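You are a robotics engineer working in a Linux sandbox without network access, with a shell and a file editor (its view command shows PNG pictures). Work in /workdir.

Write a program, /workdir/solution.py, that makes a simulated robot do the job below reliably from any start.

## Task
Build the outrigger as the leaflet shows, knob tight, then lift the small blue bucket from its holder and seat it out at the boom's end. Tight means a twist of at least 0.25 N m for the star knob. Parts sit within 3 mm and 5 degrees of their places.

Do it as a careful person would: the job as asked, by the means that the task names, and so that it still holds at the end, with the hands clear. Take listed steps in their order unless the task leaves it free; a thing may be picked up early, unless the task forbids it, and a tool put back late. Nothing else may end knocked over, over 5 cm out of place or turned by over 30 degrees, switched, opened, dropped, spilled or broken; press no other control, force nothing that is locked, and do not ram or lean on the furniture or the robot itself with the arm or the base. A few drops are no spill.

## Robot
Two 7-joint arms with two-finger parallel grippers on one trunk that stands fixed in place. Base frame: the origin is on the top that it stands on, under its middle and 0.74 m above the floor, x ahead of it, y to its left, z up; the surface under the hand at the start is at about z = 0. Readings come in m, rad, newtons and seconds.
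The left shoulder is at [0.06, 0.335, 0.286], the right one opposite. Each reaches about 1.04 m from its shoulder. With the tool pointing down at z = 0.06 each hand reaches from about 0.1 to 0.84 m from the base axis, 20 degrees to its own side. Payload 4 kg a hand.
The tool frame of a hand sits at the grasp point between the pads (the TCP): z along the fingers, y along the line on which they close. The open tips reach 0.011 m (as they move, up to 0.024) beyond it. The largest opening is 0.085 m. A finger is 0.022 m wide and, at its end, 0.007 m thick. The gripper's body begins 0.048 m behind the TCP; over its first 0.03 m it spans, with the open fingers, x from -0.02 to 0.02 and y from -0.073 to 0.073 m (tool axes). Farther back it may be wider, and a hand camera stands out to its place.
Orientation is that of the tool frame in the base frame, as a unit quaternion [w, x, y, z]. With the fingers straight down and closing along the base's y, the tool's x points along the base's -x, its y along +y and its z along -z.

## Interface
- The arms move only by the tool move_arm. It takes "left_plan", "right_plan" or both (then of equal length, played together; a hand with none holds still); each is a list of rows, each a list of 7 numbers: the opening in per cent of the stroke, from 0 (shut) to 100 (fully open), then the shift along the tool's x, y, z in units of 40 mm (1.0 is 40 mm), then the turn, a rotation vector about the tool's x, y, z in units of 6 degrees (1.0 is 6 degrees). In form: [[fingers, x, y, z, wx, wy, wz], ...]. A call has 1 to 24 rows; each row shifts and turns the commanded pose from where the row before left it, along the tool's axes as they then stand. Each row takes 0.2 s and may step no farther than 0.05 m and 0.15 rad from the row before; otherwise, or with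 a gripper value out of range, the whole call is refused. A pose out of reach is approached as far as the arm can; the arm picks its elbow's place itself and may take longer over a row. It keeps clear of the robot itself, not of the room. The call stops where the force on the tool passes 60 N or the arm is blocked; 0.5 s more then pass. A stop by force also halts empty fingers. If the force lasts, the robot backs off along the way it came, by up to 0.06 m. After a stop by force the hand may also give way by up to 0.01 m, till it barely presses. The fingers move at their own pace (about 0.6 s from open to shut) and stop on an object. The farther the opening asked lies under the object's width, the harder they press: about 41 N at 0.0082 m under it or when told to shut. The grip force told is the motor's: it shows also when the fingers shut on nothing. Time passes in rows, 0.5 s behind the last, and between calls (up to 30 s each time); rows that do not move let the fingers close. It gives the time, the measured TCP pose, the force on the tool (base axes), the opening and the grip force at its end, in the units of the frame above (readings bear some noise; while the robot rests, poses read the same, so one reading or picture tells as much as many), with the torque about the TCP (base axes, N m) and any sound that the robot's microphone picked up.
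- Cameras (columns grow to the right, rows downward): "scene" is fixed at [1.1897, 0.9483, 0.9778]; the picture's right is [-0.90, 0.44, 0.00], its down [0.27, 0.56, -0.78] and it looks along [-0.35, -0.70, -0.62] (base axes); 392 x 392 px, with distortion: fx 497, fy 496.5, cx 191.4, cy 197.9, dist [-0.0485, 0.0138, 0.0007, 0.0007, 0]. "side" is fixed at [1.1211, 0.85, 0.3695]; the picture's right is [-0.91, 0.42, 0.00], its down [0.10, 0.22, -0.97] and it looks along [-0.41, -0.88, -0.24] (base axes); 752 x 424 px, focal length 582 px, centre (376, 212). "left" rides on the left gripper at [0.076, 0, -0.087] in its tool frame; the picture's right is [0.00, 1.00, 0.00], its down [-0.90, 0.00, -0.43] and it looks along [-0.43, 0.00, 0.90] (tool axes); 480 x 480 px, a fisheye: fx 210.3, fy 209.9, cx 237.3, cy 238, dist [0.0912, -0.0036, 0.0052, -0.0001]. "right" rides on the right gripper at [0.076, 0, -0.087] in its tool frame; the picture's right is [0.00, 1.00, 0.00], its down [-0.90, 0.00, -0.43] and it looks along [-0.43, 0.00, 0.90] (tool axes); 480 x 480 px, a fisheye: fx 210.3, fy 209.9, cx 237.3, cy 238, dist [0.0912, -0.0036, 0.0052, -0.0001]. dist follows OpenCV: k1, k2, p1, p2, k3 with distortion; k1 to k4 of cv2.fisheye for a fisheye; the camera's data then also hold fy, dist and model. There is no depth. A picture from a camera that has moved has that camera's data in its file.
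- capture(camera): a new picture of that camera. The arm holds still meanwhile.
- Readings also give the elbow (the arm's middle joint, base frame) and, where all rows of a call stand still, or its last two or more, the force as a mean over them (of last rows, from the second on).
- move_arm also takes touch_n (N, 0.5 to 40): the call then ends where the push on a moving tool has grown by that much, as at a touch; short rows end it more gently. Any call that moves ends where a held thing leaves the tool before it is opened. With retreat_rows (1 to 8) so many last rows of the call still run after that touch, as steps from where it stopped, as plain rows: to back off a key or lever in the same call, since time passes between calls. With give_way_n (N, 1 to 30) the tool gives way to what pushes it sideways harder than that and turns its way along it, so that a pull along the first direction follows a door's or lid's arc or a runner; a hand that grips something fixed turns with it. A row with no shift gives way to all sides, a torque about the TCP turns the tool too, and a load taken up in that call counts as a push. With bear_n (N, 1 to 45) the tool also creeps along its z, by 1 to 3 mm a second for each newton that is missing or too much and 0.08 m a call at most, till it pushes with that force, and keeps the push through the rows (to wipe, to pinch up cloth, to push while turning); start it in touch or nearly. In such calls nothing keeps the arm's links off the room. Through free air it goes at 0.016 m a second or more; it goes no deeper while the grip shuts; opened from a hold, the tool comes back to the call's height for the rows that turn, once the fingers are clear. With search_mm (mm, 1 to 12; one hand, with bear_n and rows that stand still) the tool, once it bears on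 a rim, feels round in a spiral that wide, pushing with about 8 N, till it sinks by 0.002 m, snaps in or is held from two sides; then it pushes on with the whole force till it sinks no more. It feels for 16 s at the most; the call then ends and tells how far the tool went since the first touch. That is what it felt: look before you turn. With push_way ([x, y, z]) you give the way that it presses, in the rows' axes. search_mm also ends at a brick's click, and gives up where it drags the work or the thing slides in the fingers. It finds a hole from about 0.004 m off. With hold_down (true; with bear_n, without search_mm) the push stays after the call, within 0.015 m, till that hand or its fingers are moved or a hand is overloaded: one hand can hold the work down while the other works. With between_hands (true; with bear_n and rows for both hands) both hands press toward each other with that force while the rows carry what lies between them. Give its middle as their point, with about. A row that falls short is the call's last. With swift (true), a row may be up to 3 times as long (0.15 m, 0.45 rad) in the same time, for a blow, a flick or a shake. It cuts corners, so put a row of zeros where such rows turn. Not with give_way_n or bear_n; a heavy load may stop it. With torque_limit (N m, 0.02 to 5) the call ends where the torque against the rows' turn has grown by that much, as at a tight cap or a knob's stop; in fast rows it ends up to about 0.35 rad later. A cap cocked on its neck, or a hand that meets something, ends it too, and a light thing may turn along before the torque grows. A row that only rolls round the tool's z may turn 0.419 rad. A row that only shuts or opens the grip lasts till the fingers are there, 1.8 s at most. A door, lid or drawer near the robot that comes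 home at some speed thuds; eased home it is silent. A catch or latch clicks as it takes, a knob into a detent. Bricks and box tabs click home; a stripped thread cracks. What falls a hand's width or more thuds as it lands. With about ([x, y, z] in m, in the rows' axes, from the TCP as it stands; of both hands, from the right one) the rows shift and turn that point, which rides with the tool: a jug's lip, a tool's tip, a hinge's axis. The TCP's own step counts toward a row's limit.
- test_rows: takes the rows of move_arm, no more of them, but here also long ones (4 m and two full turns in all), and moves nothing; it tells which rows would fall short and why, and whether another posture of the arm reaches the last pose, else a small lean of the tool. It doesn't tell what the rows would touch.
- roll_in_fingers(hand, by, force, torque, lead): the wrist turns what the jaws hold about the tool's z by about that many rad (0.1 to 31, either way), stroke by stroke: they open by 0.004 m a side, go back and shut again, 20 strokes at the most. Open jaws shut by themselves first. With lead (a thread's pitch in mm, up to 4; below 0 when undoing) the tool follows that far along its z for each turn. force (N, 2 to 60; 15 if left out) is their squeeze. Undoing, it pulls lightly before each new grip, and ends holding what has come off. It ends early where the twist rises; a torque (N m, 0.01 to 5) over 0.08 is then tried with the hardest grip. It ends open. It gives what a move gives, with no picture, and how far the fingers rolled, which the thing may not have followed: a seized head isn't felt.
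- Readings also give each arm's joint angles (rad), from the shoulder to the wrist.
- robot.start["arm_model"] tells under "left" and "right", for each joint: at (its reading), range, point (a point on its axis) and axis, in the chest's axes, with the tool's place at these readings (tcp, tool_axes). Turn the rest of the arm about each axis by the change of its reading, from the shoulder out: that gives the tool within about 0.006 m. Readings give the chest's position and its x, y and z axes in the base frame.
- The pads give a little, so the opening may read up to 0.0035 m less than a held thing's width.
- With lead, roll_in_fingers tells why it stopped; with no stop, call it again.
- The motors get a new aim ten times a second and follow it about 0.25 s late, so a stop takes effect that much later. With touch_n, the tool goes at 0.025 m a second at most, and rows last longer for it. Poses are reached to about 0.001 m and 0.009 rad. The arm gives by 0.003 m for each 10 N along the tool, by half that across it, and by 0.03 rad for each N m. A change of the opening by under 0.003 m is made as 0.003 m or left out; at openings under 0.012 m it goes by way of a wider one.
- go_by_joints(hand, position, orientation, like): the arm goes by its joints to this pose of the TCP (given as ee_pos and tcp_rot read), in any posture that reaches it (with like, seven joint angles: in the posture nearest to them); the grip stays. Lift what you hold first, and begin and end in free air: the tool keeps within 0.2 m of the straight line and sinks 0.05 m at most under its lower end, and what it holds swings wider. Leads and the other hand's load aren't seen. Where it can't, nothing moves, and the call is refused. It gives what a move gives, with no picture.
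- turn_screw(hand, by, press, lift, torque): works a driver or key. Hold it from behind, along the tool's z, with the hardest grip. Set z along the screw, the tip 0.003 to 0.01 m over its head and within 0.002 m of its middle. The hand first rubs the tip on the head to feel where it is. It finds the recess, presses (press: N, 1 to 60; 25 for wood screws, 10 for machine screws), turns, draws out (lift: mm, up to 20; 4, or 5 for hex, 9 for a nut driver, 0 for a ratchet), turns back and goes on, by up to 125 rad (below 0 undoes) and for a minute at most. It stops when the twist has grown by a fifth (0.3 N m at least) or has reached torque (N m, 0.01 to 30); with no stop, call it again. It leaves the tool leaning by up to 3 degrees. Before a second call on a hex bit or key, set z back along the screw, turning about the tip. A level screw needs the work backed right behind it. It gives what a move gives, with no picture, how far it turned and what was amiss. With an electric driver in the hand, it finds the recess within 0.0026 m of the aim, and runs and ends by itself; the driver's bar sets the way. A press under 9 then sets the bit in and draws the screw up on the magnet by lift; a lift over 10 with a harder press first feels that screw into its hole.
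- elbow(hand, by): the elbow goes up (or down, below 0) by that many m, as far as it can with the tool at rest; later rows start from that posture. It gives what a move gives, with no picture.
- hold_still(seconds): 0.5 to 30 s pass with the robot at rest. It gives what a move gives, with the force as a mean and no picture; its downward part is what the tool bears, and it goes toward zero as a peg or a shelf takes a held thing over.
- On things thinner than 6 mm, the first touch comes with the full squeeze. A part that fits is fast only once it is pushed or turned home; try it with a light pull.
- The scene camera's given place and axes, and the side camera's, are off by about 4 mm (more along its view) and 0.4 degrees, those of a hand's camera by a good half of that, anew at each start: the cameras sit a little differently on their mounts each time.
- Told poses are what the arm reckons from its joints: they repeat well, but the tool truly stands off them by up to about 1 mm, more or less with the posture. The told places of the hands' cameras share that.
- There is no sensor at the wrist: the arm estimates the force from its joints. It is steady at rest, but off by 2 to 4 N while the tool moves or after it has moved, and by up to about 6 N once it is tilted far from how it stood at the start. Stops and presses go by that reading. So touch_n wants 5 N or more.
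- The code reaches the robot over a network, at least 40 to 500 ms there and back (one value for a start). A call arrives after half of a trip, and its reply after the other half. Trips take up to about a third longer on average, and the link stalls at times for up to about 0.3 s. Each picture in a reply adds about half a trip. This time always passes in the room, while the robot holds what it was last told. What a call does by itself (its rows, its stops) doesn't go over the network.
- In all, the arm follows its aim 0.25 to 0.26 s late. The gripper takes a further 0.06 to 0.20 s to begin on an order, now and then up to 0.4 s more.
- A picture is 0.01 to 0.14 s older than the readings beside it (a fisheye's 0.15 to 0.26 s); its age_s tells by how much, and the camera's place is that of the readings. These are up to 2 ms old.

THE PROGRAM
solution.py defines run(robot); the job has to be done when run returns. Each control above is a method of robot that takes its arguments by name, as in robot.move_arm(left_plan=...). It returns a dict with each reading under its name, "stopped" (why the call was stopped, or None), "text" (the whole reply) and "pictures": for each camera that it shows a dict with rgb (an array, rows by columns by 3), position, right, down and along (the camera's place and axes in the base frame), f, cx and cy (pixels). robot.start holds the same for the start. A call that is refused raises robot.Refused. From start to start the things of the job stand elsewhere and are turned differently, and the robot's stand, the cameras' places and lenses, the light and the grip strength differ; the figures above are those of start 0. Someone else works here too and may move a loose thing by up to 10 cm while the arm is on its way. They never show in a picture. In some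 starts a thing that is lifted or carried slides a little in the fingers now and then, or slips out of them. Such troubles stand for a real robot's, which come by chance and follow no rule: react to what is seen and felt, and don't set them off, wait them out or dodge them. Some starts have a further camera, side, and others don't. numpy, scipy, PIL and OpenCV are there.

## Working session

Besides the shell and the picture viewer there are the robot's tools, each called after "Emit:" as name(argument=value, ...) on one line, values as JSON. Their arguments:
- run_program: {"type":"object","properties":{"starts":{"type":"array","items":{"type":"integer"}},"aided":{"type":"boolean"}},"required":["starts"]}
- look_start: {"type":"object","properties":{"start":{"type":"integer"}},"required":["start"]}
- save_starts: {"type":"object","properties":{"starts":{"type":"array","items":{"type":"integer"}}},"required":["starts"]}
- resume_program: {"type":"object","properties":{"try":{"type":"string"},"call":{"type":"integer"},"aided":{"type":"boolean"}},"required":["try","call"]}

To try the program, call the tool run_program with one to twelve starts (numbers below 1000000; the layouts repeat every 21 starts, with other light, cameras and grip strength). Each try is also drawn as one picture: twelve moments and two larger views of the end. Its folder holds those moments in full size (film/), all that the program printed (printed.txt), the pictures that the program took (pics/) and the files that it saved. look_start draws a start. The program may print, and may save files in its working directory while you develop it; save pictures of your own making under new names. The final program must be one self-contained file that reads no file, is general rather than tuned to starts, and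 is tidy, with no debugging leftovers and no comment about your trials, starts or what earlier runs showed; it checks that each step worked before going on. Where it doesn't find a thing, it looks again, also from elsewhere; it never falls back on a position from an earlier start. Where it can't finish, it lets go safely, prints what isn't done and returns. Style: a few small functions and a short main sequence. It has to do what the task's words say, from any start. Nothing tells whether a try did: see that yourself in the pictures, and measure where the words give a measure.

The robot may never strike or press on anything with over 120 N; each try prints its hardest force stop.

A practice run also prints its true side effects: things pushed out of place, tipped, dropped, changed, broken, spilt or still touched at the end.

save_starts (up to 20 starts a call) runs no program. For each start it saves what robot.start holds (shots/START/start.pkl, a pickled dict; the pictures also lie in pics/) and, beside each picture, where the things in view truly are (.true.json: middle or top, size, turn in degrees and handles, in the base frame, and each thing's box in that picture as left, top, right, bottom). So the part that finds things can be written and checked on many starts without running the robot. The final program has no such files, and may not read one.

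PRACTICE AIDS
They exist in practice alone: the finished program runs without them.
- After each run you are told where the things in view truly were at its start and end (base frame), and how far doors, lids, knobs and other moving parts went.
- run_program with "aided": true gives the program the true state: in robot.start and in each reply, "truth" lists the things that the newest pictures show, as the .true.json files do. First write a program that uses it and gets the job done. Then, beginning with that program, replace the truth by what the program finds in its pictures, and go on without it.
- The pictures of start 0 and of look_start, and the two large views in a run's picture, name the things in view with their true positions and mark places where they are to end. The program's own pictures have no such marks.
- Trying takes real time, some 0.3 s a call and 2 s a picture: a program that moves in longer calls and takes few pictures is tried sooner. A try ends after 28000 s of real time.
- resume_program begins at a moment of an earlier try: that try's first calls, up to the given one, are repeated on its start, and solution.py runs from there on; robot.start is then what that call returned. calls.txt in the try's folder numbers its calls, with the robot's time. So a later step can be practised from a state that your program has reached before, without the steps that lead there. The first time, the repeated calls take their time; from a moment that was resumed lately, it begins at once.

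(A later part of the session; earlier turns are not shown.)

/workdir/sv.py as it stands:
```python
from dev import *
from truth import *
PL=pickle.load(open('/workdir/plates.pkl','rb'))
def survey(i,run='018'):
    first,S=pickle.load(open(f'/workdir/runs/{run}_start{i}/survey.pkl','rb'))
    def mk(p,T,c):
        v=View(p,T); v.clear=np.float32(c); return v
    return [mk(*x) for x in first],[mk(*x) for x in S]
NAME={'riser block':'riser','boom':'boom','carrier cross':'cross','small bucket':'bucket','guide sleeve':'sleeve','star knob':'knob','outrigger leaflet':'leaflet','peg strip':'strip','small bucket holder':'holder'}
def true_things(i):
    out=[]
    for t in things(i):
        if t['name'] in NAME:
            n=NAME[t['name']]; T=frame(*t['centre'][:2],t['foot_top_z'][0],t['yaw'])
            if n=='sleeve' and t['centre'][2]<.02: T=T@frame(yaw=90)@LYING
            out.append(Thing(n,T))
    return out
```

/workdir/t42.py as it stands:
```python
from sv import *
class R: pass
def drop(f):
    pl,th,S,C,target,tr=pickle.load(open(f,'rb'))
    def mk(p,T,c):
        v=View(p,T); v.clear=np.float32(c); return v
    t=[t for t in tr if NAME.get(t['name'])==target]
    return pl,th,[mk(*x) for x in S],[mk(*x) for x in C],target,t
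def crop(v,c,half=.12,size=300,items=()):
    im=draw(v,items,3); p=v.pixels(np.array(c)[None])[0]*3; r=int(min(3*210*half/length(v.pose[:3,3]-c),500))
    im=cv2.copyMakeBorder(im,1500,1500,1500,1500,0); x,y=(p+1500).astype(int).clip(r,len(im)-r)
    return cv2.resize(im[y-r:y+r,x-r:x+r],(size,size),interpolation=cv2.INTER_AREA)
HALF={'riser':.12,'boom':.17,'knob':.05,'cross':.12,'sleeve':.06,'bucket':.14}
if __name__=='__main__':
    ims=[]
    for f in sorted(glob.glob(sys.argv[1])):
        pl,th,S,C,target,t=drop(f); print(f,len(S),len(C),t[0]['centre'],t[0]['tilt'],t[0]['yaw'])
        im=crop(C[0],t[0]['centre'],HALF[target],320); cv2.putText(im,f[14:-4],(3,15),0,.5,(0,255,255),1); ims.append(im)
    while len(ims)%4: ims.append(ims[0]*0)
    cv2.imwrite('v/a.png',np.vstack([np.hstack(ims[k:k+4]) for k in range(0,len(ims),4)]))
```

```bash
cd /workdir && cat wrap.py chaos.py stub.py stub_chaos.py build.py dev.py brief.sh all21.sh ed.py; ls runs | tail -30
```

```text
# development wrapper: logs calls and fits
import dev, os, time, pickle, traceback, numpy as np
from dev import *
N=[0]; B=[None]; T0=time.time()
def log(*a):
    with open('log.txt','a') as f: print(*a,file=f)
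def rel(T):
    b=B[0]
    return P(inv(b.plate.pose)@T).round(1) if b is not None and hasattr(b,'plate') else P(T).round(1)
class Spy:
    def __init__(s,r): s.r=r; s.start=r.start; s.Refused=r.Refused; s.last=r.start; s.all={}
    def __getattr__(s,k):
        f=getattr(s.r,k)
        def g(**kw):
            N[0]+=1; rep=f(**kw); s.last=rep if 't' in rep else s.last
            side=kw.get('hand') or kw.get('camera') or ('left' if 'left_plan' in kw else 'right')
            short={a:(len(v) if a.endswith('plan') else np.round(v,2).tolist() if isinstance(v,(list,float)) else v) for a,v in kw.items()}
            if side in('left','right') and side+'_ee_pos' in rep and k!='capture':
                log(f"  #{N[0]} t{rep['t']:.0f} {k} {short} p{np.array(rep[side+'_ee_pos'])*1000} F{np.array(rep[side+'_force'])} w{rep[side+'_gripper_width']*1000:.1f}"+(f" q{np.array(rep[side+'_joint angles']).round(1)}" if k in('go_by_joints','elbow') or rep['stopped'] and 'touch_n' not in kw and 'bear_n' not in kw else ''),(rep['stopped'] or '').replace('the force on the tool changed by as much as was asked','TOUCH').split('; the commanded')[0],[l for l in rep['text'].split('\n') if not l.startswith(('left_','right_','chest','t:','stopped','left joints','right joints'))] or '')
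            if 'truth' in rep and rep['truth']:
                s.truth=rep['truth']
                for name in {t['name'] for t in s.truth}:
                    ts=[t for t in s.truth if t['name']==name]
                    if name!='guide sleeve' or len(ts)==4:
                        for j,t in enumerate(ts): s.all[name,j]=t
            return rep
        return g
def trace(owner,name,fmt):
    f=getattr(owner,name)
    def g(*a,**k):
        t=time.time()
        try: r=f(*a,**k)
        except Trouble as e:
            log(f'{name} TROUBLE {e}'); raise
        try: s=fmt(r,*a,**k)
        except Exception as e: s='fmt '+repr(e)
        if s: log(name,s,f'[{time.time()-t:.1f}s]')
        return r
    setattr(owner,name,g)
_init=Bench.__init__
def init(s,r): B[0]=s; _init(s,r)
Bench.__init__=init
K=[0]; QUIET=[False]; SPY=[None]
TN={'riser':('riser block',.016),'boom':('boom',.0125),'cross':('carrier cross',.024),'bucket':('small bucket',.068),'sleeve':('guide sleeve',.029),'knob':('star knob',.009)}
def terr(thing,axes=None):
    tr=getattr(SPY[0],'truth',None)
    if not tr or thing.name not in TN: return ''
    n,h=TN[thing.name]; c=apply(thing.pose,np.array([0,0,h])); ts=[np.array(t['centre']) for t in tr if t['name']==n]
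    if not ts: return ''
    e=c-min(ts,key=lambda t:length(t-c))
    return f' ERR {((e if axes is None else e@axes[:3,:3])*1000).round(1)}'

_refit=Thing.refit
def refit(s,views,*a,**k):
    before=s.pose; share=_refit(s,views,*a,**k)
    if len(views)==1:
        K[0]+=1; log(f'refit[{K[0]}] {s.name} share {share:.2f} moved {mm(difference(before,s.pose)).round(1)} at {rel(s.pose)}'+terr(s,B[0].plate.pose if hasattr(B[0],'plate') else None))
        cv2.imwrite(f'fit{K[0]:02d}_{s.name}.jpg',draw(views[0],[(s.shape,s.pose)],2))
        pickle.dump((views[0].picture,views[0].pose,views[0].clear>0,s.name,before,s.pose),open(f'fit{K[0]:02d}.pkl','wb'))
    return share
Thing.refit=refit
_mh=dev.measure_hold
def mh(bench,arm):
    before=arm.held; v=_mh(bench,arm); K[0]+=1
    log(f'hold[{K[0]}] {arm.load.name} moved {mm(difference(before,arm.held)).round(1)} w {arm.width*1000:.1f}'+terr(arm.load,B[0].plate.pose))
    cv2.imwrite(f'fit{K[0]:02d}_hold_{arm.load.name}.jpg',draw(v,[(arm.load.shape,arm.load.pose)],2))
    pickle.dump((v.picture,v.pose,arm.tool,arm.width,arm.load.name,before,arm.held),open(f'hold{K[0]:02d}.pkl','wb'))
    return v
dev.measure_hold=mh
trace(Bench,'find_plate',lambda r,b:str(P(b.plate.pose)))
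trace(Bench,'survey',lambda r,b,*a:f'{len(b.views)} views; plate {P(b.plate.pose)}; '+'; '.join(f'{t.name}{"*"*t.seated} {rel(t.pose)[[0,1,2,5]].round().astype(int).tolist()}{"L"*int(t.lies())}{"T"*int(t.tumbled)}' for t in b.things))
_so=Bench.sort_out; SN=[0]
def so(b,views):
    SN[0]+=1; pickle.dump((b.plate.pose,[(t.name,t.pose,t.seated) for t in b.things],[(v.picture,v.pose,v.clear>0) for v in views]),open(f'survey{SN[0]:02d}.pkl','wb'))
    return _so(b,views)
Bench.sort_out=so
def planfmt(p,*a,**k):
    return 'none' if not p else f'{p.thing.name} {p.arm.side} cost {p.cost:.1f} pick {p.arm.posture(p.pick)} place {p.arm.posture(p.place)}'
trace(dev,'plan_step',planfmt)
trace(dev,'set_aside',lambda r,b,t,*a:f'{t.name} {r}')
trace(dev,'fit_part',lambda r,b,s:f'=== {s.name} DONE {rel(r.pose)}')
trace(dev,'settle',lambda r,*a:f'{r and r.side}')
trace(dev,'tighten',lambda r,*a:'=== DONE')
_fallen=dev.fallen
def desc(t): T=t.pose; return f"{rel(frame(*t.middle()))[:3].round()} tilt {np.degrees(np.arccos(T[2,2].clip(-1,1))):.0f} slopes {np.degrees(np.arcsin(T[2,:2].clip(-1,1))).round()} {'T' if t.tumbled else 'up'}"
def fallen(views,bare,guess):
    name,centre,known=guess.name,guess.pose,B[0].things+[t for t in B[0].earlier if not B[0].named(t.name) and t.name!=guess.name]
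    share,t=_fallen(views,bare,guess); K[0]+=1
    tr=[x for x in getattr(SPY[0],'all',{}).values() if x['name']==TN[name][0]]; tr=sorted(tr,key=lambda x:length(x['centre']-t.middle()))[:1]
    log(f'fallen[{K[0]}] {name} {len(views)} views share {share:.2f} {desc(t)}'+(f" TRUE tilt {tr[0].get('tilt',0)} err {((apply(t.pose,np.array([0,0,TN[name][1]]))-tr[0]['centre'])*1000).round()}" if tr else ''))
    cv2.imwrite(f'fit{K[0]:02d}_fallen_{name}.jpg',np.hstack([draw(v,[(t.shape,t.pose)],1) for v in views]))
    pickle.dump(([(v.picture,v.pose,v.clear>0) for v in views],name,centre,[(k.name,k.pose) for k in known],t.pose,tr),open(f'fallen{K[0]:02d}.pkl','wb'))
    return share,t
dev.fallen=fallen
trace(dev,'hand_over',lambda r,b,g,t:f'=== {g.thing.name} {g.arm.posture(g.place)} {t.arm.posture(t.pick)}')
trace(dev,'plan_handover',lambda p,*a:planfmt(p) if not p else planfmt(p)+' THEN '+planfmt(p.then))
def go(robot,fn=None):
    spy=SPY[0]=Spy(robot)
    try: (fn or dev.run)(spy)
    except Exception: log(traceback.format_exc()); print(traceback.format_exc()[-600:])
    log(f'END calls {N[0]} t {spy.last["t"]:.0f} wall {time.time()-T0:.0f}')
# dev harness: opens the fingers somewhere on the way, to see how dropped parts come to rest
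import wrap, dev, os, pickle, numpy as np
from dev import *
from wrap import log
PARTS=['riser','boom','knob','cross','sleeve','bucket']
def go(robot,collect=True,most=4,stop=True):
    S=int(os.getcwd().split('start')[-1]); target=PARTS[S//21%6]; rng=np.random.default_rng(S); n=[0]; armed=[False]
    _carry=dev.carry
    def carry(bench,plan,entry,base=None):
        armed[0]=bool(base) and plan.thing.name==target and n[0]<most
        try: return _carry(bench,plan,entry,base)
        finally: armed[0]=False
    dev.carry=carry
    _play=Arm.play
    def play(arm,poses,**how):
        if armed[0] and arm.load and len(poses)>6 and not how:
            armed[0]=False; n[0]+=1; k=int(len(poses)*rng.uniform(.45,1))
            seq=poses[:k+4]; seq=seq+[seq[-1]]*3; ops=[0]*k+[arm.wide]*(len(seq)-k)
            for a in range(0,len(seq),24) if len(seq)<=24 else (0,len(seq)-12):
                b=len(seq) if a or len(seq)<=24 else len(seq)-12
                for c in range(a,b,24):
                    part=seq[c:min(c+24,b)]
                    rows=[[o,*(difference(p,q)/ROW).tolist()] for o,p,q in zip(ops[c:],[arm.aim,*part],part)]
                    arm.read(arm.robot.move_arm(**{arm.side+'_plan':rows}))
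            log(f'DROP {n[0]} {target} at row {k}/{len(poses)} from {wrap.rel(poses[min(k,len(poses)-1)]@arm.held)}')
            pending[0]=True
            raise Trouble('dropped on purpose')
        return _play(arm,poses,**how)
    Arm.play=play
    pending=[False]
    _survey=Bench.survey
    def survey(b,*a,**k):
        _survey(b,*a,**k)
        if pending[0]:
            pending[0]=False; tn=wrap.TN[target][0]
            tr=[t for t in wrap.SPY[0].all.values() if t['name']==tn]
            log('TRUE',[(wrap.rel(frame(*t['centre']))[:3].tolist(),t.get('foot_top_z'),t.get('yaw')) for t in tr], 'FOUND',len(b.named(target)))
            if collect and len(b.named(target))<COUNTS[target] or collect and target!='sleeve' and abs(tr[0]['centre'][2]-wrap.TN[target][1])>.002:
                V=[]
                for t in tr[:1]:
                    for T in turns(3): V+=b.look_over(np.array([*t['centre'][:2],max(t['centre'][2],.05)+.19])+apply(T,np.array([.09,0,0])))
                pickle.dump((b.plate.pose,[(t.name,t.pose,t.seated) for t in b.things],[(v.picture,v.pose,v.clear>0) for v in b.views],[(v.picture,v.pose,v.clear>0) for v in V],target,list(wrap.SPY[0].all.values())),open(f'drop{n[0]}.pkl','wb'))
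                if len(b.named(target))<COUNTS[target]: raise robot.Refused('collected')
    Bench.survey=survey
    if stop: dev.STEPS_ALL=list(STEPS)
    if stop and PARTS.index(target)>2: dev.tighten=lambda b,k:None if False else _tighten(b,k)
    _do=dev.do_step
    def do_step(b,step):
        if stop and PARTS.index(step.name)>PARTS.index(target): raise robot.Refused('enough')
        return _do(b,step)
    dev.do_step=do_step
    wrap.go(robot)
_tighten=dev.tighten
import sys; sys.path.insert(0,'/workdir')
import wrap
def run(robot): wrap.go(robot)
import sys; sys.path.insert(0,'/workdir')
import chaos
def run(robot): chaos.go(robot,collect=False,most=2,stop=True)
import glob
parts=[open(f).read().strip('\n') for f in sorted(glob.glob('/workdir/src/[a-z]_*.py'))]
open('/workdir/solution.py','w').write('\n\n\n'.join(parts)+'\n')
import pickle, sys, time, glob, os, collections
for f in sorted(glob.glob('/workdir/src/[a-z]_*.py')): exec(compile(open(f).read(), f, 'exec'))
np.set_printoptions(precision=2,suppress=True,linewidth=200)
sys.path.insert(0,'/workdir')
from mont import mont
def draw(view, items, scale=3, crop=None, gamma=0.8):
    im=(255*(view.picture['rgb'][...,::-1]/255.)**gamma).astype(np.uint8)
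    im=im.copy(); edge=cv2.morphologyEx((view.clear>0).astype(np.uint8),cv2.MORPH_GRADIENT,np.ones((2,2)))>0
    im[edge]=(im[edge]*0.5+[100,0,100]).astype(np.uint8)
    im=cv2.resize(im,None,fx=scale,fy=scale,interpolation=cv2.INTER_CUBIC)
    for shape,pose in items:
        if isinstance(shape,str): shape=SHAPES[shape]
        pts=shape.outline(apply(inv(pose),view.pose[:3,3]))[0].mean(1) if shape.edges else shape.skin
        for p in view.pixels(apply(pose,pts)):
            cv2.circle(im,tuple(np.round(((p+.5)*scale-.5)*8).clip(-1e5,1e5).astype(int).tolist()),8 if scale>1 else 2,(0,255,0),-1,cv2.LINE_AA,3)
    if crop: im=im[crop[1]*scale:crop[3]*scale,crop[0]*scale:crop[2]*scale]
    return im
def mm(d): return np.r_[d[:3]*1000,np.degrees(d[3:])]
def P(T): return mm(difference(np.eye(4),T))
def load(f):
    d=pickle.load(open(f,'rb')); v=View(d['pic'],d['tool']@d['mount']).behind([apply(d['tool'],p) for p in gripper_pieces(d['width'])]); v.d=d; return v
#!/bin/bash
# brief.sh RUN : one block per start
for d in $(ls -d runs/$1_start* | sort -V); do echo "== $d: $(grep -c search_mm $d/log.txt) searches; $(grep -c go_by_joints $d/log.txt) flips; $(grep -c '=== .* DONE' $d/log.txt) parts; $(tail -1 $d/log.txt)"; grep -E "TROUBLE|Error|DROP|^fallen|^hand_over" $d/log.txt | grep -v purpose | sed 's/ views share//; s/\[[0-9.]*s\]//; s/\. / /g; s/\.\]/]/g; s/  */ /g' | cut -c1-130 | head -${2:-12}; done
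(python3 t21.py 0 1 2 3 4 5 6 7 8 9 10 > v/o1.txt 2>&1 &  python3 t21.py 11 12 13 14 15 16 17 18 19 20 > v/o2.txt 2>&1; wait); cat v/o1.txt v/o2.txt
def sub(f,a,b):
    f='/workdir/src/'+f; s=open(f).read(); assert s.count(a)==1,(f,s.count(a),a); open(f,'w').write(s.replace(a,b))
030_start126
030_start130
030_start131
030_start137
030_start145
030_start147
030_start151
030_start152
030_start158
030_start166
030_start172
030_start187
031_start130
031_start137
031_start145
031_start147
031_start166
031_start172
032_start170
032_start175
032_start181
032_start190
032_start196
032_start203
032_start211
032_start217
032_start224
032_start233
032_start238
032_start246
```

```bash
cd /workdir && ls runs | sed 's/_start.*//' | uniq -c | tr '\n' ' '; echo; grep -l "" runs/*/log.txt | wc -l; grep -hE "TROUBLE" runs/0[2-3]*/log.txt | sed 's/^[a-z_]* TROUBLE //' | sort | uniq -c | sort -rn | head -30
```

```text
      1 003       1 004       1 005       1 006       1 007       1 008       1 009       1 010       1 011       1 012       1 013       1 014       1 015       2 016       3 017      11 018       1 019       1 020       1 021       1 022       1 023       1 024       6 025       6 026       2 027       6 028       6 029      12 030       6 031      12 032 
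86
     55 dropped on purpose
     17 there is no clear way for the right arm
     15 the held thing left the tool
     15 no knob was found
     12 the boom did not go onto its seat
     11 the sleeve did not go onto its seat
     10 no riser was found
      8 there is no way to bring the sleeve to its seat
      8 the sleeve lies askew in the fingers
      8 the right arm fell short
      8 the boom is not where it was
      7 there is no way to bring the boom to its seat
      6 there is no way to bring the riser to its seat
      6 the right arm is in the way
      5 there is no clear way for the left arm
      5 the sleeve is not where it was
      5 no cross was found
      4 the riser is not where it was
      4 no bucket was found
      3 the knob is not where it was
      2 the left arm is in the way
      2 the cross is not where it was
      1 the left arm fell short
      1 the knob lies askew in the fingers
      1 the knob did not come tight
      1 the boom is not in the fingers
      1 stopped in row 7 (right hand): the held thing left the tool; the commanded pose is now the measured one
      1 stopped in row 4 (right hand): the held thing left the tool; the commanded pose is now the measured one
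      1 stopped in row 4 (left hand): the held thing left the tool; the commanded pose is now the measured one
```

```bash
cd /workdir && ./brief.sh 032 30 | cut -c1-150
```

```text
== runs/032_start170: 0 searches; 0 flips; 2 parts; END calls 558 t 1731 wall 1369
fit_part TROUBLE the riser is not where it was
fallen[4] riser 3 0.90 [ 206 -141 16] tilt 0 slopes [ 0 -0] up TRUE tilt 0 err [-0 1 0]
fallen[5] riser 3 0.85 [ 206 -141 16] tilt 0 slopes [ 0 -0] up TRUE tilt 0 err [-0 1 0]
fit_part TROUBLE the held thing left the tool
fallen[10] riser 3 0.93 [204 -81 18] tilt 90 slopes [ 0 90] T TRUE tilt 90 err [0 1 0]
fallen[11] riser 3 0.83 [204 -80 18] tilt 90 slopes [ 0 90] T TRUE tilt 90 err [-0 1 0]
hand_over === riser [ 14.42 0.48 0.3 -26.71 9.66 37.61] [-13.46 0.51 0.26 45.08 22.75 -32.13] 
fallen[16] riser 3 1.00 [ 60 -122 16] tilt 0 slopes [-0 0] up TRUE tilt 180 err [0 0 0]
fit_part TROUBLE the held thing left the tool
fallen[29] boom 3 0.94 [ 59 -227 6] tilt 0 slopes [ 0 -0] up TRUE tilt 0 err [-0 1 -1]
fallen[30] boom 3 1.01 [ 59 -228 6] tilt 0 slopes [-0 -0] up TRUE tilt 0 err [ 1 2 -0]
DROP 1 knob at row 16/19 from [ -46.9 -5.1 113 0 0 -172.3]
fallen[44] knob 3 0.27 [-79 251 16] tilt 45 slopes [-33 -27] T TRUE tilt 90 err [ -434 -2367 735]
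fallen[46] knob 3 0.65 [-257 83 119] tilt 107 slopes [22 61] T TRUE tilt 90 err [ -190 -2374 839]
fallen[47] knob 3 0.43 [-510 113 64] tilt 125 slopes [ 42 -29] T TRUE tilt 90 err [ -32 -2574 784]
fit_part TROUBLE no knob was found
fit_part TROUBLE no knob was found
fit_part TROUBLE no knob was found
fit_part TROUBLE no knob was found
fit_part TROUBLE no knob was found
== runs/032_start175: 0 searches; 0 flips; 3 parts; END calls 232 t 842 wall 844
DROP 1 knob at row 14/19 from [-65.6 -24.6 144.5 0.2 0.1 -38 ]
fallen[22] knob 3 1.05 [-140 -90 9] tilt 180 slopes [-0 -0] T TRUE tilt 180 err [ 0 0 -0]
fallen[23] knob 3 0.88 [-140 -89 9] tilt 180 slopes [-0 0] T TRUE tilt 180 err [ 0 1 -0]
hand_over === knob [ -8.4 0.4 0.28 -56.6 39.27 32.33] [-23.19 0.61 0.28 131.51 42.21 27.97] 
fallen[27] knob 3 0.91 [-85 124 9] tilt 0 slopes [-0 0] up TRUE tilt 0 err [0 1 0]
DROP 2 knob at row 8/12 from [-57.9 35.7 112.6 0.2 -0 -30.2]
fallen[31] knob 3 0.88 [25 60 12] tilt 16 slopes [14 -8] T TRUE tilt 13 err [ 1 1 -1]
fallen[32] knob 3 0.76 [26 60 12] tilt 13 slopes [ 3 -13] T TRUE tilt 13 err [0 1 0]
fallen[36] knob 3 0.87 [-29 96 9] tilt 0 slopes [-0 0] up TRUE tilt 0 err [-0 0 0]
== runs/032_start181: 0 searches; 0 flips; 2 parts; END calls 247 t 589 wall 624
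DROP 1 knob at row 10/12 from [-45 -0 112 0 0 -85]
fallen[18] knob 3 0.29 [-129 148 121] tilt 80 slopes [-71 -16] T TRUE tilt 90 err [1308 44 841]
fallen[19] knob 3 0.46 [ 57 208 101] tilt 35 slopes [ 14 -31] T TRUE tilt 90 err [1249 231 821]
fallen[20] knob 3 0.30 [-13 318 63] tilt 97 slopes [-9 79] T TRUE tilt 90 err [1139 160 783]
fit_part TROUBLE no knob was found
fit_part TROUBLE no knob was found
fit_part TROUBLE no knob was found
fit_part TROUBLE no knob was found
fit_part TROUBLE no knob was found
== runs/032_start190: 0 searches; 0 flips; 3 parts; END calls 311 t 1041 wall 945
DROP 1 cross at row 14/20 from [ 236.4 -8.4 113 -0 0.1 -166.9]
fallen[23] cross 3 0.86 [259 0 7] tilt 0 slopes [-0 -0] up TRUE tilt 0 err [ 0 -0 0]
fallen[24] cross 3 0.85 [259 -0 7] tilt 0 slopes [-0 0] up TRUE tilt 0 err [ 0 -1 -0]
fit_part TROUBLE there is no clear way for the right arm
fit_part TROUBLE there is no clear way for the left arm
fit_part TROUBLE there is no clear way for the left arm
fit_part TROUBLE there is no clear way for the right arm
fit_part TROUBLE there is no clear way for the right arm
== runs/032_start196: 0 searches; 0 flips; 4 parts; END calls 296 t 953 wall 927
DROP 1 cross at row 14/16 from [204.2 1.1 102 0 0 0 ]
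fallen[31] cross 3 0.88 [206 72 44] tilt 27 slopes [27 -0] T TRUE tilt 27 err [ 0 0 -1]
fallen[32] cross 3 0.90 [205 72 44] tilt 27 slopes [-27 0] T TRUE tilt 27 err [ 0 -0 -1]
fallen[37] cross 3 0.78 [360 69 7] tilt 0 slopes [ 0 -0] up TRUE tilt 0 err [ 0 -0 0]
DROP 2 cross at row 9/14 from [252.3 16.7 113.2 0.1 0 -80.9]
fallen[41] cross 3 0.76 [241 49 7] tilt 0 slopes [0 0] up TRUE tilt 0 err [-1 1 0]
fallen[42] cross 3 0.83 [241 49 7] tilt 0 slopes [-0 -0] up TRUE tilt 0 err [-0 0 -0]
fit_part TROUBLE there is no clear way for the left arm
fit_part TROUBLE there is no clear way for the right arm
== runs/032_start203: 1 searches; 0 flips; 3 parts; END calls 281 t 947 wall 897
fit_part TROUBLE the boom is not in the fingers
fallen[8] boom 3 1.05 [ 44 -184 6] tilt 0 slopes [ 0 -0] up TRUE tilt 0 err [-0 -0 -1]
fallen[9] boom 3 1.03 [ 44 -184 6] tilt 0 slopes [0 0] up TRUE tilt 0 err [-0 -0 -1]
fit_part TROUBLE the held thing left the tool
fallen[13] boom 3 1.05 [ 45 -184 6] tilt 0 slopes [-0 -0] up TRUE tilt 0 err [-1 -1 -1]
fallen[14] boom 3 1.03 [ 45 -184 6] tilt 0 slopes [-0 -0] up TRUE tilt 0 err [-1 -0 -1]
fit_part TROUBLE the held thing left the tool
fallen[23] knob 3 0.95 [-216 -182 9] tilt 0 slopes [-0 0] up TRUE tilt 0 err [-2 0 -0]
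fallen[24] knob 3 0.88 [-217 -182 9] tilt 0 slopes [-0 -0] up TRUE tilt 0 err [-1 0 -0]
fit_part TROUBLE the knob lies askew in the fingers
DROP 1 cross at row 13/15 from [205.3 -1.1 101.9 0 -0 -90.3]
survey fmt TypeError("can't multiply sequence by non-int of type 'numpy.bool'") 
== runs/032_start211: 0 searches; 0 flips; 8 parts; END calls 284 t 1006 wall 945
DROP 1 sleeve at row 7/11 from [108 -39.7 120.4 -0 -0.1 135.7]
DROP 2 sleeve at row 5/9 from [ 111.3 -34.8 114.3 -0.1 -0.2 -133.7]
fit_part TROUBLE there is no clear way for the right arm
== runs/032_start217: 0 searches; 0 flips; 6 parts; END calls 639 t 1802 wall 1675
DROP 1 sleeve at row 8/9 from [279.2 -0.6 129 0 0 -90 ]
fallen[39] sleeve 3 0.59 [ 41 193 21] tilt 49 slopes [15 46] T TRUE tilt 0 err [-99 -81 -8]
fallen[40] sleeve 3 0.62 [268 4 20] tilt 116 slopes [58 18] T TRUE tilt 90 err [-10 -7 12]
DROP 2 sleeve at row 10/12 from [ 278.5 7.4 127.9 0 0 -109 ]
fallen[50] sleeve 3 0.60 [261 28 8] tilt 90 slopes [90 0] T TRUE tilt 90 err [ 0 0 -0]
fallen[51] sleeve 3 0.66 [261 28 8] tilt 90 slopes [-90 0] T TRUE tilt 90 err [-0 0 -0]
fallen[52] sleeve 3 0.55 [277 -10 8] tilt 90 slopes [-90 0] T TRUE tilt 90 err [-0 1 -0]
fallen[53] sleeve 3 0.52 [276 -10 8] tilt 90 slopes [90 -0] T TRUE tilt 90 err [-0 -0 -0]
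fallen[58] sleeve 3 0.51 [ 69 188 24] tilt 49 slopes [ 38 -27] T TRUE tilt 0 err [-94 -53 -5]
fallen[59] sleeve 3 0.48 [286 4 8] tilt 90 slopes [-90 0] T TRUE tilt 90 err [-14 9 -0]
fallen[60] sleeve 3 0.58 [260 28 8] tilt 90 slopes [ 0 -90] T TRUE tilt 90 err [ 0 -0 -0]
fallen[61] sleeve 3 0.66 [261 28 8] tilt 90 slopes [-0 90] T TRUE tilt 90 err [-0 0 -0]
set_aside TROUBLE the sleeve is not where it was
fit_part TROUBLE the sleeve is not where it was
fallen[81] sleeve 3 0.63 [261 28 8] tilt 90 slopes [90 0] T TRUE tilt 90 err [-0 1 -0]
fallen[82] sleeve 3 0.66 [261 28 8] tilt 90 slopes [90 0] T TRUE tilt 90 err [-0 0 -0]
fallen[88] sleeve 3 0.64 [261 28 8] tilt 90 slopes [90 -0] T TRUE tilt 90 err [-0 0 -0]
fallen[89] sleeve 3 0.63 [261 28 8] tilt 90 slopes [-90 0] T TRUE tilt 90 err [-0 0 -0]
set_aside TROUBLE there is no clear way for the right arm
fit_part TROUBLE there is no clear way for the right arm
fallen[98] sleeve 3 0.64 [260 28 8] tilt 90 slopes [90 0] T TRUE tilt 90 err [ 0 0 -0]
fallen[99] sleeve 3 0.67 [260 28 8] tilt 90 slopes [90 -0] T TRUE tilt 90 err [ 0 1 -0]
fallen[104] sleeve 3 0.65 [260 28 8] tilt 90 slopes [-0 90] T TRUE tilt 90 err [ 0 0 -0]
fallen[105] sleeve 3 0.66 [260 28 8] tilt 90 slopes [-90 -0] T TRUE tilt 90 err [-0 1 -0]
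fit_part TROUBLE there is no way to bring the sleeve to its seat
fallen[113] sleeve 3 0.63 [260 27 8] tilt 90 slopes [-90 -0] T TRUE tilt 90 err [ 1 1 -0]
fallen[114] sleeve 3 0.68 [260 28 8] tilt 90 slopes [ -0 -90] T TRUE tilt 90 err [-0 1 -0]
fallen[119] sleeve 3 0.57 [276 -10 8] tilt 90 slopes [ 0 90] T TRUE tilt 90 err [-1 -0 -0]
fallen[120] sleeve 3 0.50 [277 -10 8] tilt 90 slopes [ 0 90] T TRUE tilt 90 err [-1 -0 -0]
set_aside TROUBLE the sleeve is not where it was
== runs/032_start224: 1 searches; 0 flips; 7 parts; END calls 475 t 1425 wall 1233
fit_part TROUBLE the cross is not where it was
fallen[18] cross 3 0.84 [401 70 7] tilt 0 slopes [-0 0] up TRUE tilt 0 err [-1 -0 0]
fallen[19] cross 3 0.78 [400 70 7] tilt 0 slopes [ 0 -0] up TRUE tilt 0 err [-0 -0 0]
DROP 1 sleeve at row 14/20 from [ 197 -50.7 122.4 0.1 0 -146.2]
DROP 2 sleeve at row 8/14 from [ 249 -74.8 118.4 0.5 -0.1 -154.1]
set_aside TROUBLE the sleeve lies askew in the fingers
fit_part TROUBLE the sleeve lies askew in the fingers
set_aside TROUBLE the sleeve lies askew in the fingers
fit_part TROUBLE the sleeve lies askew in the fingers
set_aside TROUBLE the sleeve lies askew in the fingers
fit_part TROUBLE the sleeve lies askew in the fingers
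set_aside TROUBLE the sleeve lies askew in the fingers
fit_part TROUBLE the sleeve lies askew in the fingers
set_aside TROUBLE there is no clear way for the right arm
fit_part TROUBLE there is no clear way for the right arm
set_aside TROUBLE there is no clear way for the right arm
fit_part TROUBLE there is no clear way for the right arm
== runs/032_start233: 0 searches; 0 flips; 8 parts; END calls 485 t 1461 wall 1256
fit_part TROUBLE the held thing left the tool
fallen[14] boom 3 1.05 [ 59 -225 6] tilt 0 slopes [ 0 -0] up TRUE tilt 0 err [ 0 -0 -1]
fallen[15] boom 3 1.05 [ 59 -225 6] tilt 0 slopes [-0 0] up TRUE tilt 0 err [ 0 -0 -0]
DROP 1 bucket at row 3/7 from [-241 -70 51.1 0.1 -0 -3.4]
fallen[58] bucket 3 0.99 [-240 -68 42] tilt 0 slopes [-0 0] T TRUE tilt 0 err [-0 1 3]
fallen[59] bucket 3 0.97 [-242 -68 38] tilt 1 slopes [-0 1] T TRUE tilt 0 err [ 0 -0 -1]
fallen[63] bucket 3 1.04 [323 134 25] tilt 0 slopes [0 0] up TRUE tilt 0 err [-0 0 -0]
DROP 2 bucket at row 13/18 from [237 32.1 157.8 0.2 -0.2 11.6]
fallen[67] bucket 3 0.23 [231 40 93] tilt 90 slopes [-90 -0] T TRUE tilt 55 err [-32 30 -65]
fallen[68] bucket 3 0.17 [202 38 108] tilt 62 slopes [-50 26] T TRUE tilt 34 err [ 43 1 -48]
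fit_part TROUBLE no bucket was found
fit_part TROUBLE no bucket was found
fit_part TROUBLE no bucket was found
fit_part TROUBLE no bucket was found
== runs/032_start238: 1 searches; 0 flips; 8 parts; END calls 241 t 693 wall 704
DROP 1 bucket at row 4/7 from [-276.1 -18.1 63.4 -0.4 -0.1 6.5]
fallen[55] bucket 3 0.92 [-278 -14 38] tilt 1 slopes [-0 -1] T TRUE tilt 0 err [-0 2 -1]
fallen[56] bucket 3 0.98 [-277 -14 253] tilt 180 slopes [0 0] T TRUE tilt 0 err [ 0 3 128]
ValueError: matmul: Input operand 1 has a mismatch in its core dimension 0, with gufunc signature (n?,k),(k,m?)->(n?,m?) (size 0 i
== runs/032_start246: 1 searches; 0 flips; 8 parts; END calls 199 t 631 wall 673
DROP 1 bucket at row 4/7 from [-222.2 -26.8 63.8 -0.4 0 2.3]
fallen[43] bucket 3 0.89 [-222 -25 38] tilt 0 slopes [-0 -0] T TRUE tilt 0 err [ 0 -1 -1]
fallen[44] bucket 3 0.97 [-221 -24 254] tilt 179 slopes [ 1 -0] T TRUE tilt 0 err [ 1 0 129]
ValueError: matmul: Input operand 1 has a mismatch in its core dimension 0, with gufunc signature (n?,k),(k,m?)->(n?,m?) (size 0 i
```

```bash
cd /workdir && for f in $(grep -lE "held thing left|not in the fingers|askew" runs/*/log.txt); do echo "== $f"; grep -nE "move_arm.*held thing left|TROUBLE.*(not in the fingers|askew)|^hold.*moved" $f | grep -v "^.*set_aside" | awk '{ if ($0 ~ /hold\[/) { s=$0; gsub(/[\[\]]/," ",s); n=split(s,a," "); if ((a[5]^2+a[7]^2>4) || (a[9]^2>16)) print $0 } else print $0 }' | cut -c1-170 | head -8; done
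```

```text
== runs/025_start1/log.txt
110:  #101 t432 move_arm {'right_plan': 21} p[291.6 122.4  97.6] F[1.2 0.1 1. ] w0.0 stopped in row 4 (right hand): the held thing left the tool 
173:hold[33] sleeve moved [-1.3  0.  -1.6  0.   0.1 -0. ] w 16.0
174:  #161 t573 move_arm {'left_plan': 13} p[414.  -89.9 141.6] F[1.4 0.  1.2] w0.0 stopped in row 4 (left hand): the held thing left the tool 
237:hold[45] sleeve moved [-4.  -0.  -1.8 -0.   2.7  0. ] w 15.3
== runs/025_start8/log.txt
154:  #136 t516 move_arm {'right_plan': 20} p[ 672.5 -473.3  135.3] F[-0.1 -0.5  0.9] w0.0 stopped in row 7 (right hand): the held thing left the tool 
185:hold[41] sleeve moved [-2.2  0.2  0.4  0.2  1.9  0. ] w 15.1
192:hold[43] sleeve moved [11.  -0.1  0.4 -0.1 -5.3  0. ] w 15.1
== runs/026_start6/log.txt
59:  #55 t125 move_arm {'right_plan': 15} p[ 735.1 -385.5  210.5] F[ 3.2  0.8 -1.2] w0.0 q[-0.1  0.7  0.1  1.2 -0.1  0.9  0.1] stopped in row 15 (right hand): the held th
== runs/028_start14/log.txt
63:  #59 t146 move_arm {'right_plan': 20} p[ 619.4 -101.3  141.1] F[-0.4  0.5  2. ] w0.0 q[ 0.5  0.6  0.1  1.6 -0.   0.6 -0.2] stopped in row 13 (right hand): the held th
179:hold[36] sleeve moved [ 0.   0.   2.7  0.  -0.  -0. ] w 15.0 ERR [-0.1 -0.1  0.6]
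218:hold[45] bucket moved [ 1.   2.5 -3.4  0.5 -0.8 -0.6] w 8.8 ERR [ 0.  -0.1 -0.7]
== runs/029_start15/log.txt
32:  #35 t109 move_arm {'left_plan': 15} p[ 437.9 -171.6  140.9] F[ 0.9  0.4 -0.2] w0.0 q[ 1.   0.9  0.1  1.  -0.1  1.3 -0. ] stopped in row 15 (left hand): the held thin
== runs/029_start16/log.txt
70:  #70 t208 move_arm {'right_plan': 14} p[309.7  95.5  95.7] F[-0.6  0.3 -1.2] w0.0 q[ 1.1  0.7  0.1  1.6 -0.1  0.8 -0. ] stopped in row 4 (right hand): the held thing 
172:hold[27] knob moved [-1.7  0.6 -4.2  1.3  4.8  0. ] w 38.8 ERR [ 2.  -0.  -4.5]
300:hold[57] bucket moved [ 0.6  2.7 -3.4  0.6 -1.  -1.2] w 8.8 ERR [ 0.2  0.  -1.2]
== runs/029_start17/log.txt
19:  #22 t54 move_arm {'right_plan': 14} p[ 605.  -220.3  135.1] F[1.8 2.7 0.6] w0.0 q[-0.2  0.9 -0.7  1.3  0.6  1.2  1. ] stopped in row 13 (right hand): the held thing 
== runs/030_start158/log.txt
73:  #72 t187 move_arm {'left_plan': 18} p[613.6  16.  140.9] F[2.4 1.4 0.9] w0.0 q[ 0.6  0.9  0.2  0.9 -0.2  1.3  0.4] stopped in row 7 (left hand): the held thing left 
== runs/031_start145/log.txt
563:  #492 t1231 move_arm {'right_plan': 16} p[430.2  70.4 106.9] F[ 0.8 -0.3 -0.6] w0.0 q[ 0.8  0.7  0.   1.4 -0.   1.  -0.3] stopped in row 13 (right hand): the held th
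683:  #597 t1514 move_arm {'right_plan': 14} p[454.2  63.9  98. ] F[ 0.  -0.7 -1.8] w0.0 q[ 0.9  0.8  0.2  1.4 -0.1  1.  -0.2] stopped in row 12 (right hand): the held th
== runs/032_start170/log.txt
70:hold[8] riser moved [  0.5   0.  -21.2   0.2   0.2   0. ] w 36.0 ERR [-0.4 -0.2 -0.9]
71:  #78 t258 move_arm {'right_plan': 18} p[467.  164.5 140.9] F[-0.3 -0.7 -0.4] w0.0 q[ 1.   0.9  0.2  0.9 -0.2  1.3  1.6] stopped in row 5 (right hand): the held thing 
193:  #198 t611 move_arm {'left_plan': 19} p[617.9 107.9 139.9] F[ 0.9 -0.9  0.8] w0.0 q[ 0.6  0.8  0.4  1.2 -0.4  1.2  0.7] stopped in row 6 (left hand): the held thing 
== runs/032_start175/log.txt
18:hold[2] riser moved [ -0.5  -0.1 -20.5  -0.3   0.3   0. ] w 36.1 ERR [ 0.2 -0.5  0.1]
77:hold[16] boom moved [ 0.2  0.1 -5.2  0.4  0.6 -0.1] w 33.9 ERR [ 0.4 -0.   0.6]
103:hold[20] knob moved [ 0.7 -0.6  1.9  1.1  1.1  0. ] w 38.9 ERR [-0.2 -1.4  1.6]
104:  #97 t246 move_arm {'right_plan': 21} p[ 758.6 -453.2  137.2] F[-1.6  0.6  0.8] w0.0 q[-0.2  1.1 -0.2  0.6  0.2  1.3 -0.1] stopped in row 5 (right hand): the held th
134:hold[25] knob moved [-0.2  0.   2.3  0.2 -0.8 -0. ] w 38.4 ERR [ 0.1 -0.5 -1.6]
201:hold[35] knob moved [-0.1  0.3 -2.3  0.5 -0.1 -0. ] w 38.9 ERR [ 0.  -0.1 -0.7]
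== runs/032_start203/log.txt
43:  #43 t126 move_arm {'left_plan': 7} p[596.9 101.7  46.2] F[0.5 0.9 2.1] w0.0 q[ 0.4  0.8  0.   1.5 -0.1  0.6  0.5] stopped in row 7 (left hand): the held thing left t
44:fit_part TROUBLE the boom is not in the fingers
79:  #83 t234 move_arm {'right_plan': 17} p[585.   93.6 139. ] F[ 1.8 -0.1  0.7] w0.0 q[ 0.9  1.1  0.6  0.7 -0.4  1.4 -1.4] stopped in row 6 (right hand): the held thing 
145:  #149 t408 move_arm {'right_plan': 20} p[ 788.  -105.4  133.6] F[0.6 0.1 0.2] w0.0 q[ 0.5  1.   0.5  0.9 -0.5  1.   0.3] stopped in row 5 (right hand): the held thin
184:fit_part TROUBLE the knob lies askew in the fingers
== runs/032_start224/log.txt
284:fit_part TROUBLE the sleeve lies askew in the fingers
323:fit_part TROUBLE the sleeve lies askew in the fingers
362:fit_part TROUBLE the sleeve lies askew in the fingers
400:fit_part TROUBLE the sleeve lies askew in the fingers
401:  #395 t1213 move_arm {'left_plan': 12} p[410.8 108.  130.9] F[-0.1 -0.1  2. ] w0.0 q[-0.1  1.1 -0.4  1.4 -0.4  1.5  2.4] stopped in row 6 (left hand): the held thing
== runs/032_start233/log.txt
71:  #70 t181 move_arm {'left_plan': 19} p[630.6 123.  100.2] F[-0.5  2.5  1.3] w0.0 q[ 0.2  0.9 -0.4  1.2  0.3  1.1  0.3] stopped in row 4 (left hand): the held thing le
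202:hold[33] cross moved [ 0.  -0.8 -3.6 -3.9  0.1 -0.2] w 24.0 ERR [-0.3  0.1 -0.5]
```

```bash
cd /workdir && cp -r src old/src_032 && cat t50.py && cat t49.py && cat t21.py && ls runs/032_start2*/fallen*.pkl | wc -l
```

```text
# finder test on saved fallenNN.pkl (old and new formats), without a useful guess
from t42 import *
HC={'riser':.016,'boom':.0125,'cross':.024,'bucket':.068,'sleeve':.029,'knob':.009}
def desc(t): T=t.pose; return f"tilt {np.degrees(np.arccos(T[2,2].clip(-1,1))):.0f} {'T' if t.tumbled else 'up'}"
def mk(p,T,c):
    v=View(p,T); v.clear=np.float32(c); return v
def loadf(f):
    V,name,centre,known,pose,tr=pickle.load(open(f,'rb'))
    b=Bench.__new__(Bench); b.things=[Thing(n,p) for n,p in known]; b.earlier=[]; b.plate=b.things[0]
    V=[mk(*x) for x in V]
    g=Thing(name,centre if np.ndim(centre)==2 else frame(*centre*(1,1,0),yaw=17))
    return b,V,g,tr,pose
if __name__=='__main__':
  fs=sorted(sum((glob.glob(a) for a in sys.argv[2:]),[])); k=int(sys.argv[1])
  for f in fs if k>1 else fs[k::2]:
    b,V,g,tr,old=loadf(f); t0=time.time(); B=b.bare(V,g.name)
    s,x=fallen(V,B,g)
    ev=evidence(V,apply(x.pose,surface(x.shape)[0]),LOOKS[g.name][0]).mean(); eb=evidence(B,apply(x.pose,surface(x.shape)[0]),LOOKS[g.name][0]).mean()
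    e=length(apply(x.pose,np.array([0,0,HC[g.name]]))-tr[0]['centre'])*1000 if tr else -1
    print(f[5:-4],g.name,f'from {length((g.middle()-tr[0]["centre"])[:2])*1000 if tr else -1:.0f} share {s:.2f} ev {ev:.2f} {eb:.2f} err {e:.0f} z {x.middle()[2]*1000:.0f}',desc(x),'true',tr and tr[0].get('tilt',0),f'{time.time()-t0:.0f}s',flush=True)
# planner stress: one part fallen over somewhere on the bare table near its way
from t21 import *
import t21
LAST=[None]
_pd=dev.put_down
def pd(b,plan,*a):
    LAST[0]=plan.arm.load; _pd(b,plan,*a)
dev.put_down=pd
def inspect(b,g,views=()):
    name=g.name
    t=Thing(name,LAST[0].pose); t.tumbled=t.pose[2,2]<.99; return [t]
Bench.inspect=inspect
_ho=dev.hand_over
def ho(b,g,t):
    out.append(f"HAND {g.arm.posture(g.place).round(2)[[0,1,2,3,4,5]].tolist()} {t.arm.posture(t.pick).round(2).tolist()} at {g.place[:3,3].round(2)} place t{np.degrees(np.arccos(-t.place[2,2])):.0f}".replace('.0,',','))
    _ho(b,g,t)
dev.hand_over=ho
ATT={'riser':[(0,90)],'boom':[(-2.6,180),(0,90)],'knob':[(0,180),(90,0)],'cross':[(0,180)],'bucket':[(84,0)]}
CASES=[(n,a) for n in ATT for a in ATT[n]]
def case(seed):
    rng=np.random.default_rng(seed); i=seed%21; name,(pitch,roll)=CASES[(seed//21+seed)%len(CASES)]
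    t0=time.time(); out.clear(); b=bench_for(i); k=[s.name for s in STEPS].index(name)
    for st in STEPS[:k]:
        p=b.named(st.name,False)[0]; p.pose=seat_of(b,st); p.seated=True
    t=b.named(name)[0]; home=t.pose[:3,3].copy(); seat=seat_of(b,STEPS[k])[:3,3]
    for _ in range(999):
        t.pose=frame(yaw=rng.uniform(0,360),pitch=pitch,roll=roll); sk=apply(t.pose,t.shape.skin)
        c=home+rng.uniform(0,1)*(seat-home)+rng.normal(0,.05,3); t.pose=frame(c[0],c[1],-sk[:,2].min())@t.pose; t.tumbled=True
        if b.obstacles(t).distances(apply(t.pose,t.shape.skin)*(1,1,0)+(0,0,.002)).min()>.004 and b.obstacles(t).distances(apply(t.pose,t.shape.skin)).min()>.004: break
    out.append(f'{name} {pitch},{roll} at {P(inv(b.plate.pose)@t.pose)[:2].round()}'); ok=True
    try: fit_part(b,STEPS[k])
    except Trouble as e: out.append('FAIL '+str(e)); ok=False
    print('ok ' if ok else 'BAD',seed,' | '.join(out),f'({time.time()-t0:.0f}s)',flush=True)
if __name__=='__main__':
    for s in (range(int(sys.argv[1]),int(sys.argv[2])) if len(sys.argv)==3 else map(int,sys.argv[2:])): case(s)
# the whole program's motions on true layouts, with no robot and no pictures
from sv import *
import dev
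class R:
    class Refused(Exception): pass
out=[]; rows=[0]
def fplay(s,poses,**how):
    for p in poses:
        if not s.reaches(p) and length(s.links(p)[2]-s.shoulder)>0.733: out.append('UNREACH')
    tw=s.posture_now()[3]
    for p in poses: t=s.posture(p)[3]; tw=t+360*round((tw-t)/360)
    rows[0]+=len(poses)+5
    s.tool=s.aim=poses[-1]; s.stopped=''; s.joints=[s.winding*np.radians(s.posture(s.tool)[0]),.4,0,0,0,0,s.winding*np.radians(tw)]; s.elbow=s.links(s.tool)[1]
    s.width=s.opening*STROKE/100
    if s.opening==0: s.width=s.span
    if s.load: s.load.pose=s.tool@s.held
CUR=[None]
_route=dev.route
def route(arm,*a,**k):
    t=time.time(); p=_route(arm,*a,**k)
    if arm.load and len(a)>3 and a[3] is not None:
        d=min(length((q@arm.held)[:2,3]-a[3]) for q in p)
        if d<.115: out.append(f'OVER{d:.3f}')
    if time.time()-t>1.5: out.append(f'slow{time.time()-t:.0f}')
    return p
dev.route=route
Arm.play=fplay; Arm.mirrored=lambda s:False; Arm.raise_elbow=lambda s:None
class V:
    def behind(s,h): return s
Arm.look=lambda s,p=None:V(); Thing.refit=lambda s,*a,**k:1.0
dev.measure_hold=lambda b,a:V(); dev.twist_up=lambda *a:True; dev.camera_mount=lambda p:CAMERA_MOUNT
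dev.evidence=lambda v,p,c:np.ones(p.shape[:-1])
_carry=dev.carry
def carry(bench,plan,entry,base=None):
    a=plan.arm; tilt=np.degrees(np.arccos(min(1,-plan.pick[2,2]))); CUR[0]=plan.thing
    out.append(f"{plan.thing.name[:4]}{'' if base else '>TABLE'}:{a.side[0]} c{plan.cost:.1f}"+(f" t{tilt:.0f}" if tilt>9 else '')+(f" r{abs(np.degrees(np.arcsin(plan.pick[2,1]))):.0f}" if abs(plan.pick[2,1])>.01 and plan.thing.name!='bucket' else ''))
    _carry(bench,plan,entry,base)
dev.carry=carry
_settle=dev.settle
def settle(b,t):
    _pm=dev.plan_move; L=[]
    def pm(*a,**k):
        p=_pm(*a,**k); L.append(p); return p
    dev.plan_move=pm; r=_settle(b,t); dev.plan_move=_pm; p=L[-1]
    out.append('NOSETTLE' if not p else f"settle:{p.arm.side[0]} c{p.cost:.1f} t{np.degrees(np.arccos(min(1,-p.pick[2,2]))):.0f} r{abs(np.degrees(np.arcsin(p.pick[2,1]))):.0f}")
    return r
dev.settle=settle
def bench_for(i,things=None):
    r=R(); r.start=start(i); b=Bench(r); b.plate=Thing('plate',PL[i%21]); b.plate.seated=True
    b.fixtures.append(Thing("limits", b.plate.pose, LIMITS))
    b.things=[b.plate]
    n=sum(len(b.look_over(apply(b.plate.pose,np.array(s)))) for s in STATIONS[0])
    if n<5: out.append(f'views {n}')
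    b.things=[b.plate]+(things or true_things(i))
    if not b.named('holder'): b.things.append(Thing('holder',raised(b.named('bucket')[0].pose,-.014)))
    return b
def whole(i,things=None):
    t0=time.time(); out.clear(); rows[0]=0; b=bench_for(i,things); ok=True
    try:
        for st in STEPS:
            p=fit_part(b,st)
            if st.name=='knob': tighten(b,p)
    except Trouble as e: out.append('FAIL '+str(e)); ok=False
    return ok,f"{i} "+' | '.join(out)+f' ({time.time()-t0:.0f}s, {rows[0]} rows)',b
if __name__=='__main__':
    for i in map(int,sys.argv[1:]): print(whole(i)[1],flush=True)
45
```

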